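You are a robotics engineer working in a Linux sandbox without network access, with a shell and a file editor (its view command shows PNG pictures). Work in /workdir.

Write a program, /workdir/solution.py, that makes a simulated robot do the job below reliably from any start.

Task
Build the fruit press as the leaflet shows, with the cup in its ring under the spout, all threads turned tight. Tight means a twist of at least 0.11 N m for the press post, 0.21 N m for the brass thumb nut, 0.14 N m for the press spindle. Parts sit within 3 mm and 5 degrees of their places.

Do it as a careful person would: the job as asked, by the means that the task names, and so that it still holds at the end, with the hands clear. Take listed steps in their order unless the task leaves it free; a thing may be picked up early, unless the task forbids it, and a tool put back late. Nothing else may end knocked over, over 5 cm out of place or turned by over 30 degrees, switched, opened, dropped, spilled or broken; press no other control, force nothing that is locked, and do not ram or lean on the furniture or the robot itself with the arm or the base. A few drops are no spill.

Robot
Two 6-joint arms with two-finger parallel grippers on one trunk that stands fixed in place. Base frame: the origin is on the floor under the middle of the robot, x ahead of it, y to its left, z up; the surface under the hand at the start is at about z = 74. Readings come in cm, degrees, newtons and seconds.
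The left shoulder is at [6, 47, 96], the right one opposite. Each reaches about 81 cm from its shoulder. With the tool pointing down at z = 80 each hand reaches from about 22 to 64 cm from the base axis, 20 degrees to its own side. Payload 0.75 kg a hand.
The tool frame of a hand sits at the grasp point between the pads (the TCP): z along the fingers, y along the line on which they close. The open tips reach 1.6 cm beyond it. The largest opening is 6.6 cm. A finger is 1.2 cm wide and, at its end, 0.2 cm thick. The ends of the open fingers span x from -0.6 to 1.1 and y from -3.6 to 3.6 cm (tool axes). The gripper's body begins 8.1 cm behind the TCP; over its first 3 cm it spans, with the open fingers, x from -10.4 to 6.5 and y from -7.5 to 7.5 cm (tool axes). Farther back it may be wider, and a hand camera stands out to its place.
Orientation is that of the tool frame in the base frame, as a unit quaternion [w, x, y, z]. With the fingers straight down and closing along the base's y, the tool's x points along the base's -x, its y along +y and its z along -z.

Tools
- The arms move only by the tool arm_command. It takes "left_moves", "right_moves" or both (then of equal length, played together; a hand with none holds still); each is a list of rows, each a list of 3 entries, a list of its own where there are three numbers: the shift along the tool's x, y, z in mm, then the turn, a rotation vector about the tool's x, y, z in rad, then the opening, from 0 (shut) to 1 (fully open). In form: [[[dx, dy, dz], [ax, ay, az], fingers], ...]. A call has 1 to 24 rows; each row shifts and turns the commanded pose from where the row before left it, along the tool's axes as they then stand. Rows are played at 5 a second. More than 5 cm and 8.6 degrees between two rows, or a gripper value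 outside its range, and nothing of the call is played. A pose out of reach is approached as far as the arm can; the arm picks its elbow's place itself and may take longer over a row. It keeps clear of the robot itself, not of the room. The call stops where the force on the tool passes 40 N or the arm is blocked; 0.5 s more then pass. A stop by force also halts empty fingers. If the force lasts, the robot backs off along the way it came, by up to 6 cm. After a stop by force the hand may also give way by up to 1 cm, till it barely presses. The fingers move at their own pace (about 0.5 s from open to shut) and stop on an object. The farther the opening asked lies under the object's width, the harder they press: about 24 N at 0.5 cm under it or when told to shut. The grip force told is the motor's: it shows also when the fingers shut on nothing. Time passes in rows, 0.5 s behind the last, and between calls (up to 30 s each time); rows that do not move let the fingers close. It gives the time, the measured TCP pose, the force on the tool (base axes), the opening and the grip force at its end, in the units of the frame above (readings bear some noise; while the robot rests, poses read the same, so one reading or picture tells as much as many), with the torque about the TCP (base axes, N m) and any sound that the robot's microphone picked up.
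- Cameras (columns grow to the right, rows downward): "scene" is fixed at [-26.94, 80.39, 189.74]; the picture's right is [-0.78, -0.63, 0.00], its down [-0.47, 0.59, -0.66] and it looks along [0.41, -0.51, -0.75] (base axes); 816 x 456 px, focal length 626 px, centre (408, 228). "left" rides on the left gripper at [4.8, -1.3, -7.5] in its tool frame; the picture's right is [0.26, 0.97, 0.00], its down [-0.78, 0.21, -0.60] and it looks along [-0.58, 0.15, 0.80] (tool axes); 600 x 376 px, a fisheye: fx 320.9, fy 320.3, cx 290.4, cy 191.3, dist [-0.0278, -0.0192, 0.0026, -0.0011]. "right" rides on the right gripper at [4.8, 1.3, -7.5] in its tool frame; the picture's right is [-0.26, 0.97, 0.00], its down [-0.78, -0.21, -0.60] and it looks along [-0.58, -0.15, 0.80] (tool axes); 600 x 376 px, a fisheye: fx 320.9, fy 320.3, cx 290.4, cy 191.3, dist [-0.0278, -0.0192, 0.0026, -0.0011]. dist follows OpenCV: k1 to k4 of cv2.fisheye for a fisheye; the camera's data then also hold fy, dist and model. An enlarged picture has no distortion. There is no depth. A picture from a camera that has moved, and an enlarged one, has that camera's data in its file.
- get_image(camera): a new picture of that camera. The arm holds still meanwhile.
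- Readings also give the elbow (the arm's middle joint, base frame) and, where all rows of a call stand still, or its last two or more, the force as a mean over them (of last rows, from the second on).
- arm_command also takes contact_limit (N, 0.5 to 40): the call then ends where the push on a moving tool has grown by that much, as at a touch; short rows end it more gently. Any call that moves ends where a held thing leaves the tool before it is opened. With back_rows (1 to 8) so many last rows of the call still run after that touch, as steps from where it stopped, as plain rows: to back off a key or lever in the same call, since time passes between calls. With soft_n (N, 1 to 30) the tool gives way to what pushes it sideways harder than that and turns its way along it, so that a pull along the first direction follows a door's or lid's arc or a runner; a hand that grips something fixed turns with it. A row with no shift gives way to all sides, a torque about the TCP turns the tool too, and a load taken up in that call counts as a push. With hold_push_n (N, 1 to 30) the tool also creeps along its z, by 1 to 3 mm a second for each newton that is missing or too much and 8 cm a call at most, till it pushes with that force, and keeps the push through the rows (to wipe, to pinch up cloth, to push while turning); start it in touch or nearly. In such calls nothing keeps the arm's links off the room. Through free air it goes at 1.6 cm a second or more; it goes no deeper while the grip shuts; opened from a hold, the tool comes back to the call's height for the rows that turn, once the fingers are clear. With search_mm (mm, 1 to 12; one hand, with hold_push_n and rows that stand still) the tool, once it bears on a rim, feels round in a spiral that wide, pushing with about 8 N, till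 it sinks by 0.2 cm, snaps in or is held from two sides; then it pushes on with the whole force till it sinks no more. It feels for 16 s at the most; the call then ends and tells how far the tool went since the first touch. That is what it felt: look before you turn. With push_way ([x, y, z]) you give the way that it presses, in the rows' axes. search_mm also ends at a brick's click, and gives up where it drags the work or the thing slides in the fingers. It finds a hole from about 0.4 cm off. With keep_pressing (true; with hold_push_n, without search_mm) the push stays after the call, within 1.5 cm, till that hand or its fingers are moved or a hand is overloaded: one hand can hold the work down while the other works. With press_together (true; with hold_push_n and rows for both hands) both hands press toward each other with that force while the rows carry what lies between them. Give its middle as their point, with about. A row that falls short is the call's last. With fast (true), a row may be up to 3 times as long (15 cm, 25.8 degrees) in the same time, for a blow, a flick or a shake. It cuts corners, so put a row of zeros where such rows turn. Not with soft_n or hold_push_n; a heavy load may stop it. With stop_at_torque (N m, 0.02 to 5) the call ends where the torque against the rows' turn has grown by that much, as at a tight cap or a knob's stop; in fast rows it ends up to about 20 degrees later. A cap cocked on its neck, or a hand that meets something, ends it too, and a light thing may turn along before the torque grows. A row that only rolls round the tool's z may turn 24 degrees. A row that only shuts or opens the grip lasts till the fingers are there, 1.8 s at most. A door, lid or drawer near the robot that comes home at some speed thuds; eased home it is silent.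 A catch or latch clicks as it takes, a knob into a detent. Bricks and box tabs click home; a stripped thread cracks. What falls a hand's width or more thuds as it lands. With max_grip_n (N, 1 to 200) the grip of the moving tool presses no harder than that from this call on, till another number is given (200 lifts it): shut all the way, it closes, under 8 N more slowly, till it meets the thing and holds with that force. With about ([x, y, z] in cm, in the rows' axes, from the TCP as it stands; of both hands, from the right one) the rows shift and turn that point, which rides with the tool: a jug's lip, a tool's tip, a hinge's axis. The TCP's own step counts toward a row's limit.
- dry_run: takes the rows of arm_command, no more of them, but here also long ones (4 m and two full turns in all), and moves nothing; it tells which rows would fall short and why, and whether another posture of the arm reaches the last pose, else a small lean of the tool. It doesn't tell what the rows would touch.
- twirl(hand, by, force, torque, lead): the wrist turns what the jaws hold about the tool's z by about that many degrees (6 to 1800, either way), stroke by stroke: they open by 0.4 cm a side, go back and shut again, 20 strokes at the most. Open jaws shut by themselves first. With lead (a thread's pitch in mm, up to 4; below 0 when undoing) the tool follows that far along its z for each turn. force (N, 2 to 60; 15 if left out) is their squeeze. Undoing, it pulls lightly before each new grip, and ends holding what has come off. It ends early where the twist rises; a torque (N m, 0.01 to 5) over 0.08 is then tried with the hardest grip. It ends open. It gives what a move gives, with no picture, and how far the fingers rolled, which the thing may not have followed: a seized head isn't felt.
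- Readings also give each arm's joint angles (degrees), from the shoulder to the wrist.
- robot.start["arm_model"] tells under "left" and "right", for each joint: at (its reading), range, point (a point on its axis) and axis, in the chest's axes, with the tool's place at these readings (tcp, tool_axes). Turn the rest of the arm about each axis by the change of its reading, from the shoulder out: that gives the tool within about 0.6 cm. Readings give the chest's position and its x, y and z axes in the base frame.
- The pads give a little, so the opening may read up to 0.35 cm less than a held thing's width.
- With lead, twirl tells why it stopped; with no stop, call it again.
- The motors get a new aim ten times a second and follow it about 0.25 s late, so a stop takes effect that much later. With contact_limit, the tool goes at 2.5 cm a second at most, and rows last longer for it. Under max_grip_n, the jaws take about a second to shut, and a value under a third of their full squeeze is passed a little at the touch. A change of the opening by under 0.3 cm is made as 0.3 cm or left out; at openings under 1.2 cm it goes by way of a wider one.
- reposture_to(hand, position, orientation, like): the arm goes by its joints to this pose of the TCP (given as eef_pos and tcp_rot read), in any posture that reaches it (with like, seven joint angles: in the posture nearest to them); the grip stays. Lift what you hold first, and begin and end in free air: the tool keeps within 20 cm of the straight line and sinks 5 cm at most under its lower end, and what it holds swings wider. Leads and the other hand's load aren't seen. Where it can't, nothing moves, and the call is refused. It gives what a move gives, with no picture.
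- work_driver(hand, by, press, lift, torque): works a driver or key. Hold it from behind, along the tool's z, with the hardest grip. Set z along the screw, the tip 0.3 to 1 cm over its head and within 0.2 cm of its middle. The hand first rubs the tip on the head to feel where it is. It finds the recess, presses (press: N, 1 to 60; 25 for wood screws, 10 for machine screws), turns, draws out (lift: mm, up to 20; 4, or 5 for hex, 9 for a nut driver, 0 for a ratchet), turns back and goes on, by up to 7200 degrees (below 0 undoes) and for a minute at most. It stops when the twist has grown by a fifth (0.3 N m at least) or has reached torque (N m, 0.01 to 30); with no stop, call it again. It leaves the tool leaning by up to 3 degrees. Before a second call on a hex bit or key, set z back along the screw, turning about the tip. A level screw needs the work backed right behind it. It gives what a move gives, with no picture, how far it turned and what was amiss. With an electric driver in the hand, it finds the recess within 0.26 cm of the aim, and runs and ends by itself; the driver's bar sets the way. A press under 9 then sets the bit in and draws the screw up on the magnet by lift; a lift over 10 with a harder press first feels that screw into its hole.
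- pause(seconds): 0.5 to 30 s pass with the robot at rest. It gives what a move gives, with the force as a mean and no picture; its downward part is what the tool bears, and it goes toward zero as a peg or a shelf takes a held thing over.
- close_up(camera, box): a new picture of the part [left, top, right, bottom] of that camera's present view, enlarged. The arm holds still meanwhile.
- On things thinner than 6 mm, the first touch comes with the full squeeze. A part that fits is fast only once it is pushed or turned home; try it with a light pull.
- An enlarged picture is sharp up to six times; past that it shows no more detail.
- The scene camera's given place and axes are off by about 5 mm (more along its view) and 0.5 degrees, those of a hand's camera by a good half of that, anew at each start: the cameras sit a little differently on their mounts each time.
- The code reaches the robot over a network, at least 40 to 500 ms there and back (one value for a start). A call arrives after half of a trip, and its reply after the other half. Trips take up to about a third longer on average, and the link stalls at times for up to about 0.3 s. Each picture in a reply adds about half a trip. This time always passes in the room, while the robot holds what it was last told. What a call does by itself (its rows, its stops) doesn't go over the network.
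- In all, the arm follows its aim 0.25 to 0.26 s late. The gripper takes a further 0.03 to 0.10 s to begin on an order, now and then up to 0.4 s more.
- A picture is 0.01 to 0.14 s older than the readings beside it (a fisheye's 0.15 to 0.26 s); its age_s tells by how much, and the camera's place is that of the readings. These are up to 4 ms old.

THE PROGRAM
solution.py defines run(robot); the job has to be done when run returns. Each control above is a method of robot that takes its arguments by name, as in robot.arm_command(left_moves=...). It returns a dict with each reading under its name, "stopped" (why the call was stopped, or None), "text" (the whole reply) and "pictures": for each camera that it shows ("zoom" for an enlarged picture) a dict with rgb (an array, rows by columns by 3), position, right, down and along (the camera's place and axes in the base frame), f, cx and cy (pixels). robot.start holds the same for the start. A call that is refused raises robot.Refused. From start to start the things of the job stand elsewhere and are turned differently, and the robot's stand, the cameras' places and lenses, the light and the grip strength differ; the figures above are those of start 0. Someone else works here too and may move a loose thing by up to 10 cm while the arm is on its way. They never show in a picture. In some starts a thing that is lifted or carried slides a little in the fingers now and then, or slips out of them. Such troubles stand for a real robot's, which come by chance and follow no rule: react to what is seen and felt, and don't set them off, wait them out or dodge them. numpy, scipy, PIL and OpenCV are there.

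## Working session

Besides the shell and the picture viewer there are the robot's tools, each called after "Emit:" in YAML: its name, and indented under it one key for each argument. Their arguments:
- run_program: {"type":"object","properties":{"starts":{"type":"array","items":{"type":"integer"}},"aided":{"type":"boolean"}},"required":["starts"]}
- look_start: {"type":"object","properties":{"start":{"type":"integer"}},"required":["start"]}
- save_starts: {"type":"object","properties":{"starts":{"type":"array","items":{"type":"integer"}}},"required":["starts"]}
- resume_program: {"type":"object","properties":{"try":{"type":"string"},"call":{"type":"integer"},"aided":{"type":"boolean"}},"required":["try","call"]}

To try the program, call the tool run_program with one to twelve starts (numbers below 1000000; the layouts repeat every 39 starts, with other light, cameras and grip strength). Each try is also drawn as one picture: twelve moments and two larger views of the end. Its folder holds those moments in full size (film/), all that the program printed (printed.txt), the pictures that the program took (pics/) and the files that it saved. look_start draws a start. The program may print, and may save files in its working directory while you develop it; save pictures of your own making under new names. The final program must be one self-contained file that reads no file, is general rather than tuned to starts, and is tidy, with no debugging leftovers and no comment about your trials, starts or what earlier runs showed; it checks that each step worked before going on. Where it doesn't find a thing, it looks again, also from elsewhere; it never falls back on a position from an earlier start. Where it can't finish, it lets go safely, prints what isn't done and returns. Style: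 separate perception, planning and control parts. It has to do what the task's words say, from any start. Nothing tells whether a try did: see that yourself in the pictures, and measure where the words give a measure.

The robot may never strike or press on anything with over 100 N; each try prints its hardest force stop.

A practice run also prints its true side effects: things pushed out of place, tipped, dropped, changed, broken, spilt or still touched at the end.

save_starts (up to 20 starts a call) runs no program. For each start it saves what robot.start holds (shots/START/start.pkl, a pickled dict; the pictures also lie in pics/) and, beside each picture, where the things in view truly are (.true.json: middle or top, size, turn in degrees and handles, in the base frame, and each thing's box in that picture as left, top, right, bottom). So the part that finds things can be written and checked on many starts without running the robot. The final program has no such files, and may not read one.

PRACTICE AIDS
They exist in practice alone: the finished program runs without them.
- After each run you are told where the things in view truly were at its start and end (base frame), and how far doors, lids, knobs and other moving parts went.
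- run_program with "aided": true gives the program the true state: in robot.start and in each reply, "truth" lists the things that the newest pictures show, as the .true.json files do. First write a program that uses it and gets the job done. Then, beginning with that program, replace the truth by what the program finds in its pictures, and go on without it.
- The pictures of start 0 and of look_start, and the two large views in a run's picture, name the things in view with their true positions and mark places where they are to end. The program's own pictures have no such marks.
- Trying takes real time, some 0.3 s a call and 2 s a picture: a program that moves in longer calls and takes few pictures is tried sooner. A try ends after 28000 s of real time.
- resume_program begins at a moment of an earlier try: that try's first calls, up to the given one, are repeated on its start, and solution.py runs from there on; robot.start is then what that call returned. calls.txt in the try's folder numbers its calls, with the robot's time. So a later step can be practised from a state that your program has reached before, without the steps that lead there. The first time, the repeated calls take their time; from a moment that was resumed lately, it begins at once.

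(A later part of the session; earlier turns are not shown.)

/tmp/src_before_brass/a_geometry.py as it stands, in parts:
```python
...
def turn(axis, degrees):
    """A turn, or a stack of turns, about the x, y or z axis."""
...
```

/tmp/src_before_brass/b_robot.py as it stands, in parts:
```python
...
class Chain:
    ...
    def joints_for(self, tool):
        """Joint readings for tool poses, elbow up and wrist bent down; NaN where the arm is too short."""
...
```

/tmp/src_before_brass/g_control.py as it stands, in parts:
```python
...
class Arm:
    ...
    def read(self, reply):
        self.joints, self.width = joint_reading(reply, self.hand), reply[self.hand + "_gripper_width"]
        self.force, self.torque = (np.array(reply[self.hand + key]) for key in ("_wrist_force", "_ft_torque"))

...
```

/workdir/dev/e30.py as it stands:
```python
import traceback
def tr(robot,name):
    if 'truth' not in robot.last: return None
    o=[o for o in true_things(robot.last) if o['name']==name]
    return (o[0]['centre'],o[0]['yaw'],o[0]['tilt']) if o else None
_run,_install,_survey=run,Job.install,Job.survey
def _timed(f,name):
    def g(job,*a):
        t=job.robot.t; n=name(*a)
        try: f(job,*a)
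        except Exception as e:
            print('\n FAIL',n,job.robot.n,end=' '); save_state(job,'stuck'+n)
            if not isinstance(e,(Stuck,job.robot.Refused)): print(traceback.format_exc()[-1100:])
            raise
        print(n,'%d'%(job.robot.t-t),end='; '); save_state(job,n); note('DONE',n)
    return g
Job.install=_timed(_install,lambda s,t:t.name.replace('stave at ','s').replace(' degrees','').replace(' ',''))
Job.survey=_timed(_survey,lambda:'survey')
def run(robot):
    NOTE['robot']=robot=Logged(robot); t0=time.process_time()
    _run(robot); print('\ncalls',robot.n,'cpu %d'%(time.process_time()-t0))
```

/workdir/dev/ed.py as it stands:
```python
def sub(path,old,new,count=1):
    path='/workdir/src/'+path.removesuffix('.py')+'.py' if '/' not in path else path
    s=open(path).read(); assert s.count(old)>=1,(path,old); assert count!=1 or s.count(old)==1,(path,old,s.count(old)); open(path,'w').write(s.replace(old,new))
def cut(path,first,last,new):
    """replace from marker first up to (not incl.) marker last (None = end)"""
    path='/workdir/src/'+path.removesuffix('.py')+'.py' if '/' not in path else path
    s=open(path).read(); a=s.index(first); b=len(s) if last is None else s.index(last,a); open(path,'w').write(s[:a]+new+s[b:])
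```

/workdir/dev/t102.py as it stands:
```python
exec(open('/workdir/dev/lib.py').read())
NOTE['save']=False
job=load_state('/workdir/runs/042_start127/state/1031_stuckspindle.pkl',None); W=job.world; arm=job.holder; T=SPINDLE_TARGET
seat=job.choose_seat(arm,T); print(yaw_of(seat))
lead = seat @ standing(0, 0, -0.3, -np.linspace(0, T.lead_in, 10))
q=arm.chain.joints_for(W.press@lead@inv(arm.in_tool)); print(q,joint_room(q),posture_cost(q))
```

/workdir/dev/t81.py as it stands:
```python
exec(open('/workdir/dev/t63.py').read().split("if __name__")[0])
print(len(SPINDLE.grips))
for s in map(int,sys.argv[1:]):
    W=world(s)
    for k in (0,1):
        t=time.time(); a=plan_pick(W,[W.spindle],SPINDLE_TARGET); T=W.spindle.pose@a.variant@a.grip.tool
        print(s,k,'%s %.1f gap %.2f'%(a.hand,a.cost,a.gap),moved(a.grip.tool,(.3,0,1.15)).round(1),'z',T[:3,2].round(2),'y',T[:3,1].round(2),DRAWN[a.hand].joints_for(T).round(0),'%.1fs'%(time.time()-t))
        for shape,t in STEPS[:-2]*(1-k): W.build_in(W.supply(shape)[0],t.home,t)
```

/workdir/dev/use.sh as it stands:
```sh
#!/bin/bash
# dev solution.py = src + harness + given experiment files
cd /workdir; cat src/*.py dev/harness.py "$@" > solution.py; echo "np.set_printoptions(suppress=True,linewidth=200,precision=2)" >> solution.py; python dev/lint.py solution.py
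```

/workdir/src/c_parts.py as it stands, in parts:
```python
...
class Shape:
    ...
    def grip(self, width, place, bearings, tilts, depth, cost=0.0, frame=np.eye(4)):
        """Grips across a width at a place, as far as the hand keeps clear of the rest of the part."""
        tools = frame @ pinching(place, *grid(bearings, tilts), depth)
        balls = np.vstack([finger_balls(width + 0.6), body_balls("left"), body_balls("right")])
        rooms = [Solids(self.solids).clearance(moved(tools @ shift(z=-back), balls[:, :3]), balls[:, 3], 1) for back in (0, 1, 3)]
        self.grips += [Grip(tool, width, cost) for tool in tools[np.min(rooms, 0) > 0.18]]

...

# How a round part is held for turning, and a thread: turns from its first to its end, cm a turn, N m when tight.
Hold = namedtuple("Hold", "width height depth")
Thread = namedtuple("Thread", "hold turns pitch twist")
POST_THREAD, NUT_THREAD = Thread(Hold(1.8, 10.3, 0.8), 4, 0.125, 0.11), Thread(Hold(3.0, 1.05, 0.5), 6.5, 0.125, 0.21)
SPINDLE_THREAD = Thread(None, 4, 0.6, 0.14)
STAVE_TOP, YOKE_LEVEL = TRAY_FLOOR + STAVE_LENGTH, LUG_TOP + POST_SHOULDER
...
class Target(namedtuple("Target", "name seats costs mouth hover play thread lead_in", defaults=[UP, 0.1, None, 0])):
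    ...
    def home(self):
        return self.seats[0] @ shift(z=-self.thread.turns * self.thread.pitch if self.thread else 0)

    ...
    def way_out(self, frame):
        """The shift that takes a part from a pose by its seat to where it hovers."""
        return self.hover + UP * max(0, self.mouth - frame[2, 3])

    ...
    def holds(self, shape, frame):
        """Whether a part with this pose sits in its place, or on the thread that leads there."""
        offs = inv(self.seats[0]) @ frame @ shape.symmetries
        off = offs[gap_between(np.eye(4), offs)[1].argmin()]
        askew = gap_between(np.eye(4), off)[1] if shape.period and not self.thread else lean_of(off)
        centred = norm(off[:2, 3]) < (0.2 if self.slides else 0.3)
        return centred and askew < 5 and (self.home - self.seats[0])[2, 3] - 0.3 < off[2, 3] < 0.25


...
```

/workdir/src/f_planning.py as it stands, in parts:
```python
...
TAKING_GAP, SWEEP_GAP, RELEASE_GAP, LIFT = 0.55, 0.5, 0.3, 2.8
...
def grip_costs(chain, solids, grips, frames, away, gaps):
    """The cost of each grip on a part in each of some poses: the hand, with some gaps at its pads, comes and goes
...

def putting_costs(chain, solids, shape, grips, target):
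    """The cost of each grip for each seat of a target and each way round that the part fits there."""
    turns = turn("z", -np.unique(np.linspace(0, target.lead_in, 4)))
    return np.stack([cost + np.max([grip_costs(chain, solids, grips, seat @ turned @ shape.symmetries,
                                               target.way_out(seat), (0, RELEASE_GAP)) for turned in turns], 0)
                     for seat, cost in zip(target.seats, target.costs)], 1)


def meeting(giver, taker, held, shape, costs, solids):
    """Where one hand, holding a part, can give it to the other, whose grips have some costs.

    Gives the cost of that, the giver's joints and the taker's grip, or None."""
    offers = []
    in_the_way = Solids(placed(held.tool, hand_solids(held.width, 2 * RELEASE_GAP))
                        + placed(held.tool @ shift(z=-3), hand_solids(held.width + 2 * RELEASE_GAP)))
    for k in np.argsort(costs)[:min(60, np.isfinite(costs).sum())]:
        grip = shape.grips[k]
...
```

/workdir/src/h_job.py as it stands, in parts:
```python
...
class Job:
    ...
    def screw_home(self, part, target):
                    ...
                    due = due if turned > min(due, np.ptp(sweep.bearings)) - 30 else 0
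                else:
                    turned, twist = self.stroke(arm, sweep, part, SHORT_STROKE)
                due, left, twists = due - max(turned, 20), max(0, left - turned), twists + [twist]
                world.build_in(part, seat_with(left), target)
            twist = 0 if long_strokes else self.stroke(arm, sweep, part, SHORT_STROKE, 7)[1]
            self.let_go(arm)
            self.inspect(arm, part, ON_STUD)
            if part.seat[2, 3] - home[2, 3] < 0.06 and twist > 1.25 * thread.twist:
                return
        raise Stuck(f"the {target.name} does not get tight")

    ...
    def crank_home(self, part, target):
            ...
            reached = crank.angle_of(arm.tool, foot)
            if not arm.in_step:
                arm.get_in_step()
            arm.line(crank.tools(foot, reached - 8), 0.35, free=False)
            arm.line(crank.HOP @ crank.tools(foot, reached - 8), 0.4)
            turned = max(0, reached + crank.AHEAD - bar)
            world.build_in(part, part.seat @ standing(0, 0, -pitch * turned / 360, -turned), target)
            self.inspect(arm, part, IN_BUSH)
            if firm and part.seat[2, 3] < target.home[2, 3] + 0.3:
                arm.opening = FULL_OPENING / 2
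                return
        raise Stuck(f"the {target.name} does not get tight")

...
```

```bash
cd /workdir && export OMP_NUM_THREADS=1 OPENBLAS_NUM_THREADS=1 && cat > /tmp/e.py <<'E'
exec(open('/workdir/dev/ed.py').read())
cut('f_planning','def putting_costs(','def meeting(','''def putting_costs(chain, solids, shape, grips, target):
    """The cost of each grip for each seat of a target and each way round that the part fits there.

    No joint may have to swing round while the part is led into its thread."""
    tools, costs = np.array([grip.tool for grip in grips])[:, None], []
    for seat, cost in zip(target.seats, target.costs):
        stages = [seat @ turn("z", -angle) @ shape.symmetries for angle in np.unique(np.linspace(0, target.lead_in, 4))]
        swing = np.ptp([chain.joints_for(frames @ tools) for frames in stages], axis=0).max(-1)
        worst = np.max([grip_costs(chain, solids, grips, frames, target.way_out(seat), (0, RELEASE_GAP)) for frames in stages], 0)
        costs.append(np.where(swing < 120, cost + worst, np.inf))
    return np.stack(costs, 1)


''')
sub('c_parts','''# How a round part is held for turning, and a thread: turns from its first to its end, cm a turn, N m when tight.''',
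'''# How a round part is held for turning. A thread: turns from its first to its end, cm a turn, N m when tight, and how
# far above its end a tight part may be seen.''')
sub('c_parts','"hold turns pitch twist")','"hold turns pitch twist leeway")')
sub('c_parts','''POST_THREAD, NUT_THREAD = Thread(Hold(1.8, 10.3, 0.8), 4, 0.125, 0.11), Thread(Hold(3.0, 1.05, 0.5), 6.5, 0.125, 0.21)
SPINDLE_THREAD = Thread(None, 4, 0.6, 0.14)''','''POST_THREAD = Thread(Hold(1.8, 10.3, 0.8), 4, 0.125, 0.11, 0.07)
NUT_THREAD = Thread(Hold(3.0, 1.05, 0.5), 6.5, 0.125, 0.21, 0.22)
SPINDLE_THREAD = Thread(None, 4, 0.6, 0.14, 0.3)''')
sub('h_job','part.seat[2, 3] - home[2, 3] < 0.06 and twist','part.seat[2, 3] < home[2, 3] + thread.leeway and twist')
sub('h_job','part.seat[2, 3] < target.home[2, 3] + 0.3:','part.seat[2, 3] < target.home[2, 3] + target.thread.leeway:')
sub('c_parts','(0.2 if self.slides else 0.3)','(0.2 if self.slides else 0.26)')
E
python /tmp/e.py; python dev/t102.py | head -3; sed -n '/^def cup_shape/,/^def /p' src/c_parts.py; grep -n "TILTS" src/c_parts.py | head -4; sed -n '/    def grip/,/^    def /p' src/c_parts.py; sed -n '/^def meeting/,/^class Sweep/p' src/f_planning.py
```

```text
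90.0
[[  60.13   21.26  102.05  -80.81   65.1   -61.32]
 [  59.29   18.72  106.22  -84.65   60.1   -60.1 ]
def cup_shape():
    shape = Shape(0.4, 0, weight=0.4)
    shape.side(2.72, (0.3, 3.06), 2.52)
    shape.circle(2.59, 0.14)
    shape.rod(2.8, (3.06, 3.4), 2.52, key=True)
    shape.solids.append(tube(2.59, (0, 0.3)))
    shape.paint("plain", polygon(1.5, 6), 3.4)
    shape.grip(5.45, (0, 0, 2.5), [0], TOP_TILTS, 0.6)
    shape.grip(5.45, (0, 0, 2.75), [0], np.arange(40, 61, 3), 0.45, 0.7)
    shape.leans = leaning(2.6, 2.6)
    return shape


def hoop_shape():
43:ALL_TILTS, TOP_TILTS = np.arange(-130, 131, 10), np.r_[-60:0:10, 0:66:5]
206:        shape.grip(2 * x, (0, aside, STAVE_LENGTH - 1.1), [90], TOP_TILTS, 0.8, abs(aside) / 2)
207:    shape.grip(2 * y, (0, 0, STAVE_LENGTH - 1.0), [0], TOP_TILTS, 0.7, 0.5)
208:    shape.grip(2 * y, (0, 0, STAVE_LENGTH - 0.45), [0], TOP_TILTS, 0.3, 1.0)
    def grip(self, width, place, bearings, tilts, depth, cost=0.0, frame=np.eye(4)):
        """Grips across a width at a place, as far as the hand keeps clear of the rest of the part."""
        tools = frame @ pinching(place, *grid(bearings, tilts), depth)
        balls = np.vstack([finger_balls(width + 0.6), body_balls("left"), body_balls("right")])
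        rooms = [Solids(self.solids).clearance(moved(tools @ shift(z=-back), balls[:, :3]), balls[:, 3], 1) for back in (0, 1, 3)]
        self.grips += [Grip(tool, width, cost) for tool in tools[np.min(rooms, 0) > 0.18]]

    def joined(self, others):
def meeting(giver, taker, held, shape, costs, solids):
    """Where one hand, holding a part, can give it to the other, whose grips have some costs.

    Gives the cost of that, the giver's joints and the taker's grip, or None."""
    offers = []
    in_the_way = Solids(placed(held.tool, hand_solids(held.width, 2 * RELEASE_GAP))
                        + placed(held.tool @ shift(z=-3), hand_solids(held.width + 2 * RELEASE_GAP)))
    for k in np.argsort(costs)[:min(60, np.isfinite(costs).sum())]:
        grip = shape.grips[k]
        balls, tools = np.vstack([finger_balls(opening_for(grip.width, TAKING_GAP)), body_balls(taker.hand)]), shape.symmetries @ grip.tool
        room = np.min([in_the_way.clearance(moved(tools @ shift(z=-back), balls[:, :3]), balls[:, 3], 1.5) for back in (0, 3)], 0)
        offers += [Grip(tool, grip.width, costs[k] + 1.5 - free) for tool, free in zip(tools, room) if free > 0.3]
    offers = sorted(offers, key=lambda grip: grip.cost)[:150]
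    x, y, z, swing, tilt, roll = grid((29, 37), (-9, 0, 9), (106,), (-45, -20, 0, 20, 45), (5, 20, 35, 50, 65), (-75, -45, -20, 0, 20, 45, 75))
    tools = pointing(np.c_[x, y, z], swing - 60 * giver.side, tilt, roll)
    postures = giver.joints_for(tools)
    ease = posture_cost(postures) + posture_cost(giver.joints_for(tools @ shift(z=-5)))
    postures, frames, ease = postures[ease < 2], tools[ease < 2] @ inv(held.tool), ease[ease < 2]
    if not offers:
        return None
    takes = frames @ np.array([grip.tool for grip in offers])[:, None]
    totals = np.array([grip.cost for grip in offers])[:, None] + ease + 3 * (1 - np.abs(frames[:, 2, 2]))
    totals += np.maximum(posture_cost(taker.joints_for(takes)), posture_cost(taker.joints_for(takes @ shift(z=-5))))
    for offer, place in zip(*np.unravel_index(np.argsort(totals, axis=None)[:min(40, np.isfinite(totals).sum())], totals.shape)):
        giving = Space(giver, solids, held.width, placed(inv(held.tool), shape.solids))
        taking = Space(taker, solids + giver.solids(postures[place], held.width)[:2])
        if min(giving.clearance(postures[place][None]), taking.clearance(taker.joints_for(takes[offer, place])[None])) > 2:
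            return totals[offer, place], postures[place], offers[offer]
    return None


Way = namedtuple("Way", "part frames gap cost")
Pick = namedtuple("Pick", "cost hand part variant grip gap")


def ways_to_take(part):
    """The poses, for each grip and each way round, that a part has once the fingers have shut on it: as it stands,
    tipped by them, or, if it lies on its side, slewed about the place between them."""
    shape, tools = part.shape, np.array([grip.tool for grip in part.shape.grips])[:, None]
    frames = np.tile(part.pose @ shape.symmetries, (len(tools), 1, 1, 1))
    ways = [Way(part, frames, TAKING_GAP, 0)] + [Way(part, frames @ lean, TAKING_GAP, 1) for lean in shape.leans]
    pads = moved(frames @ tools, (PAD_MIDDLE, 0, 1.0))
    for slew in (*both(10), *both(20), *both(28)) if lean_of(part.pose) > 45 else ():
        ways.append(Way(part, pose(pads) @ turn("z", slew) @ pose(-pads) @ frames, TAKING_GAP + abs(slew) / 70, abs(slew) / 7))
    return ways


def plan_pick(world, parts, target, foreseen=()):
    """The hand, the part out of some alike and the grip with which a target is best served: straight, by way of the
    other hand, or else by setting the part down for a new grip. The hand also keeps off some foreseen solids."""
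    shape, target, picks, takes, puts = parts[0].shape, target.within(world.press), [], {}, {}
    ways, chains = [way for part in parts for way in ways_to_take(part)], world.calibration.chains
    for hand, chain in chains.items():
        takes[hand] = np.hstack([way.cost + grip_costs(chain, [*world.obstacles([way.part]), *foreseen], shape.grips,
                                                       way.frames, LIFT * UP, (0, way.gap)) for way in ways])
        puts[hand] = putting_costs(chain, world.obstacles(parts), shape, shape.grips, target).min((1, 2))
        puts[hand][puts[hand] > AWKWARD - 1] = np.inf

    def pick(hand, k, cost):
        way, turned = divmod(takes[hand][k].argmin(), len(shape.symmetries))
        part, frames, gap, _ = ways[way]
        return Pick(cost + takes[hand][k].min(), hand, part, inv(part.pose) @ frames[k, turned], shape.grips[k], gap)

    for hand in SIDES:
        k = (takes[hand].min(1) + puts[hand]).argmin()
        picks += [pick(hand, k, puts[hand][k]), pick(hand, takes[hand].min(1).argmin(), RELAY_COST)]
    for hand in SIDES:
        ease = takes[hand].min(1)
        for k in np.argsort(ease + np.random.default_rng(0).random(len(ease)))[:8]:
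            if ease[k] + HANDOVER_COST + puts[other_hand(hand)].min() < min(pick.cost for pick in picks):
                met = meeting(chains[hand], chains[other_hand(hand)], shape.grips[k], shape, puts[other_hand(hand)], world.obstacles(parts))
                picks += [pick(hand, k, HANDOVER_COST + met[0])] if met else []
    return min(picks, key=lambda pick: pick.cost)


def barred_later(world, part, target):
    """Whether a part will be much harder to take once the steps before its own are done."""
    before = itertools.takewhile(lambda step: step[1] is not target, STEPS)
    built = [solid for shape, earlier in before for solid in placed(world.press @ earlier.home, shape.solids)]
    return plan_pick(world, [part], target, built).cost > plan_pick(world, [part], target).cost + 2


def free_rests(world, part, near):
    """Spot by spot, from near a place on, the poses in which a part can rest on the bench or the board's front corners."""
    shape, solids, balls = part.shape, Solids(world.obstacles([part])), balls_in(part.shape.solids)
    ways = (turn("z", np.arange(0, 360, 15))[:, None] @ shape.stance @ shape.symmetries[::len(shape.symmetries) // 2]).reshape(-1, 4, 4)
    spots = world.press @ np.concatenate([standing(-12, both(8.5), BOARD_TOP), standing(*grid(range(-18, 28, 4), range(-56, 57, 4), 0))])
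    for spot in spots[np.argsort(norm(spots[:, :3, 3] - near, axis=1))]:
        frames = spot @ ways
        corners = moved(inv(world.press) @ frames, shape.corners)
        borne = corners[..., 0].min(1) > -20.5 if spot[2, 3] < TABLE + 0.5 else np.ptp(corners[..., :2], axis=1).max(1) < 6.5
        frames = frames[borne & (solids.clearance(moved(shift(z=1.3) @ frames, balls[:, :3]), balls[:, 3], 1.2) > 1.0)]
        if len(frames):
            yield frames


def plan_rest(world, chain, part, grip, target):
    """The pose at which a hand should set its load down: close by, or where a target is then served best; or None."""
    rests = []
    for frames in free_rests(world, part, chain.stand[:3, 3] * [0, 0 if target else 0.5, 0] + [32, 0, TABLE]):
        costs = grip_costs(chain, world.obstacles([part]), [grip], frames, LIFT * UP, (RELEASE_GAP,))[0]
        if costs.min() < AWKWARD:
            resting = Part(part.name, part.shape)
            resting.pose = frames[costs.argmin()]
            rests.append((costs.min() + (plan_pick(world, [resting], target).cost if target else 0), resting.pose))
        if len(rests) == 6 or (rests and rests[-1][0] < 3):
            break
    return min(rests, key=lambda rest: rest[0], default=(0, None))[1]


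class Sweep(namedtuple("Sweep", "merit hand hold tilt bearings")):
```

```bash
cd /workdir && export OMP_NUM_THREADS=1 OPENBLAS_NUM_THREADS=1
timeout 500 python dev/t81.py 2>&1 | tail -12 | cut -c1-150; dev/use.sh dev/e30.py
```

```text
869
```

```bash
cd /workdir && export OMP_NUM_THREADS=1 OPENBLAS_NUM_THREADS=1 && cat dev/t81.py; cat dev/use.sh dev/build.py; cat dev/t82.py | head -30
```

```text
exec(open('/workdir/dev/t63.py').read().split("if __name__")[0])
print(len(SPINDLE.grips))
for s in map(int,sys.argv[1:]):
    W=world(s)
    for k in (0,1):
        t=time.time(); a=plan_pick(W,[W.spindle],SPINDLE_TARGET); T=W.spindle.pose@a.variant@a.grip.tool
        print(s,k,'%s %.1f gap %.2f'%(a.hand,a.cost,a.gap),moved(a.grip.tool,(.3,0,1.15)).round(1),'z',T[:3,2].round(2),'y',T[:3,1].round(2),DRAWN[a.hand].joints_for(T).round(0),'%.1fs'%(time.time()-t))
        for shape,t in STEPS[:-2]*(1-k): W.build_in(W.supply(shape)[0],t.home,t)
#!/bin/bash
# dev solution.py = src + harness + given experiment files
cd /workdir; cat src/*.py dev/harness.py "$@" > solution.py; echo "np.set_printoptions(suppress=True,linewidth=200,precision=2)" >> solution.py; python dev/lint.py solution.py
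exec(open('/workdir/dev/t63.py').read().split("if __name__")[0])
for s in map(int,sys.argv[1:]):
    W=world(s); r=[]
    for part,t in ((W.spindle,SPINDLE_TARGET),(W.cup,CUP_TARGET)):
        if moved(inv(W.press)@part.pose,part.shape.middle)[0]>0 and barred_later(W,part,t):
            t0=time.time(); pk=plan_pick(W,[part],t); W.take_out(part,None); spot=plan_rest(W,DRAWN[pk.hand],part,pk.grip,t); part.pose=spot
            r.append((part.name,pk.hand,round(pk.cost,1),None if spot is None else (inv(W.press)@spot)[:3,3].round(0),round(plan_pick(W,[part],t).cost,1),'%.0fs'%(time.time()-t0)))
    for part,t in ((W.yoke,YOKE_TARGET),(W.hoop,HOOP_TARGET)):
        t0=time.time(); pk=plan_pick(W,[part],t); old=part.pose; W.take_out(part,None); spot=plan_rest(W,DRAWN[pk.hand],part,pk.grip,t); part.pose=old
        r.append((part.name,None if spot is None else (inv(W.press)@spot)[:2,3].round(0),'%.0fs'%(time.time()-t0)))
    print(s,r,flush=True)cat: dev/build.py: No such file or directory
```

```bash
cd /workdir && export OMP_NUM_THREADS=1 OPENBLAS_NUM_THREADS=1 && (timeout 550 python dev/t81.py $(seq 0 19) > /tmp/a.txt 2>&1 & timeout 550 python dev/t81.py $(seq 20 38) > /tmp/b.txt 2>&1; wait); cat /tmp/a.txt /tmp/b.txt | awk '$2==1{printf "%s:%s/%s ",$1,substr($3,1,1),$4}'; echo
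```

```text
0:r/4.9 1:r/2.4 2:r/2.4 3:r/2.3 4:r/3.3 5:r/3.0 6:r/0.4 7:l/2.6 8:r/5.0 9:r/0.7 10:r/13.3 11:r/3.7 12:r/1.1 13:l/6.7 14:r/4.9 15:r/1.0 16:r/1.6 17:r/5.1 18:r/0.7 19:r/2.2 20:r/2.4 21:r/1.0 22:r/0.7 23:r/0.7 24:r/5.3 25:l/2.3 26:r/1.8 27:r/0.2 28:r/2.5 29:l/2.3 30:l/inf 31:r/5.3 32:r/0.1 33:l/2.8 34:r/4.5 35:l/3.0 36:r/2.4 37:r/1.1 38:r/5.0 
```

```bash
cd /workdir && export OMP_NUM_THREADS=1 OPENBLAS_NUM_THREADS=1 && dev/use.sh dev/e30.py; grep -c "leeway" solution.py; ls runs | tail -1
```

```text
3
042_start153
```

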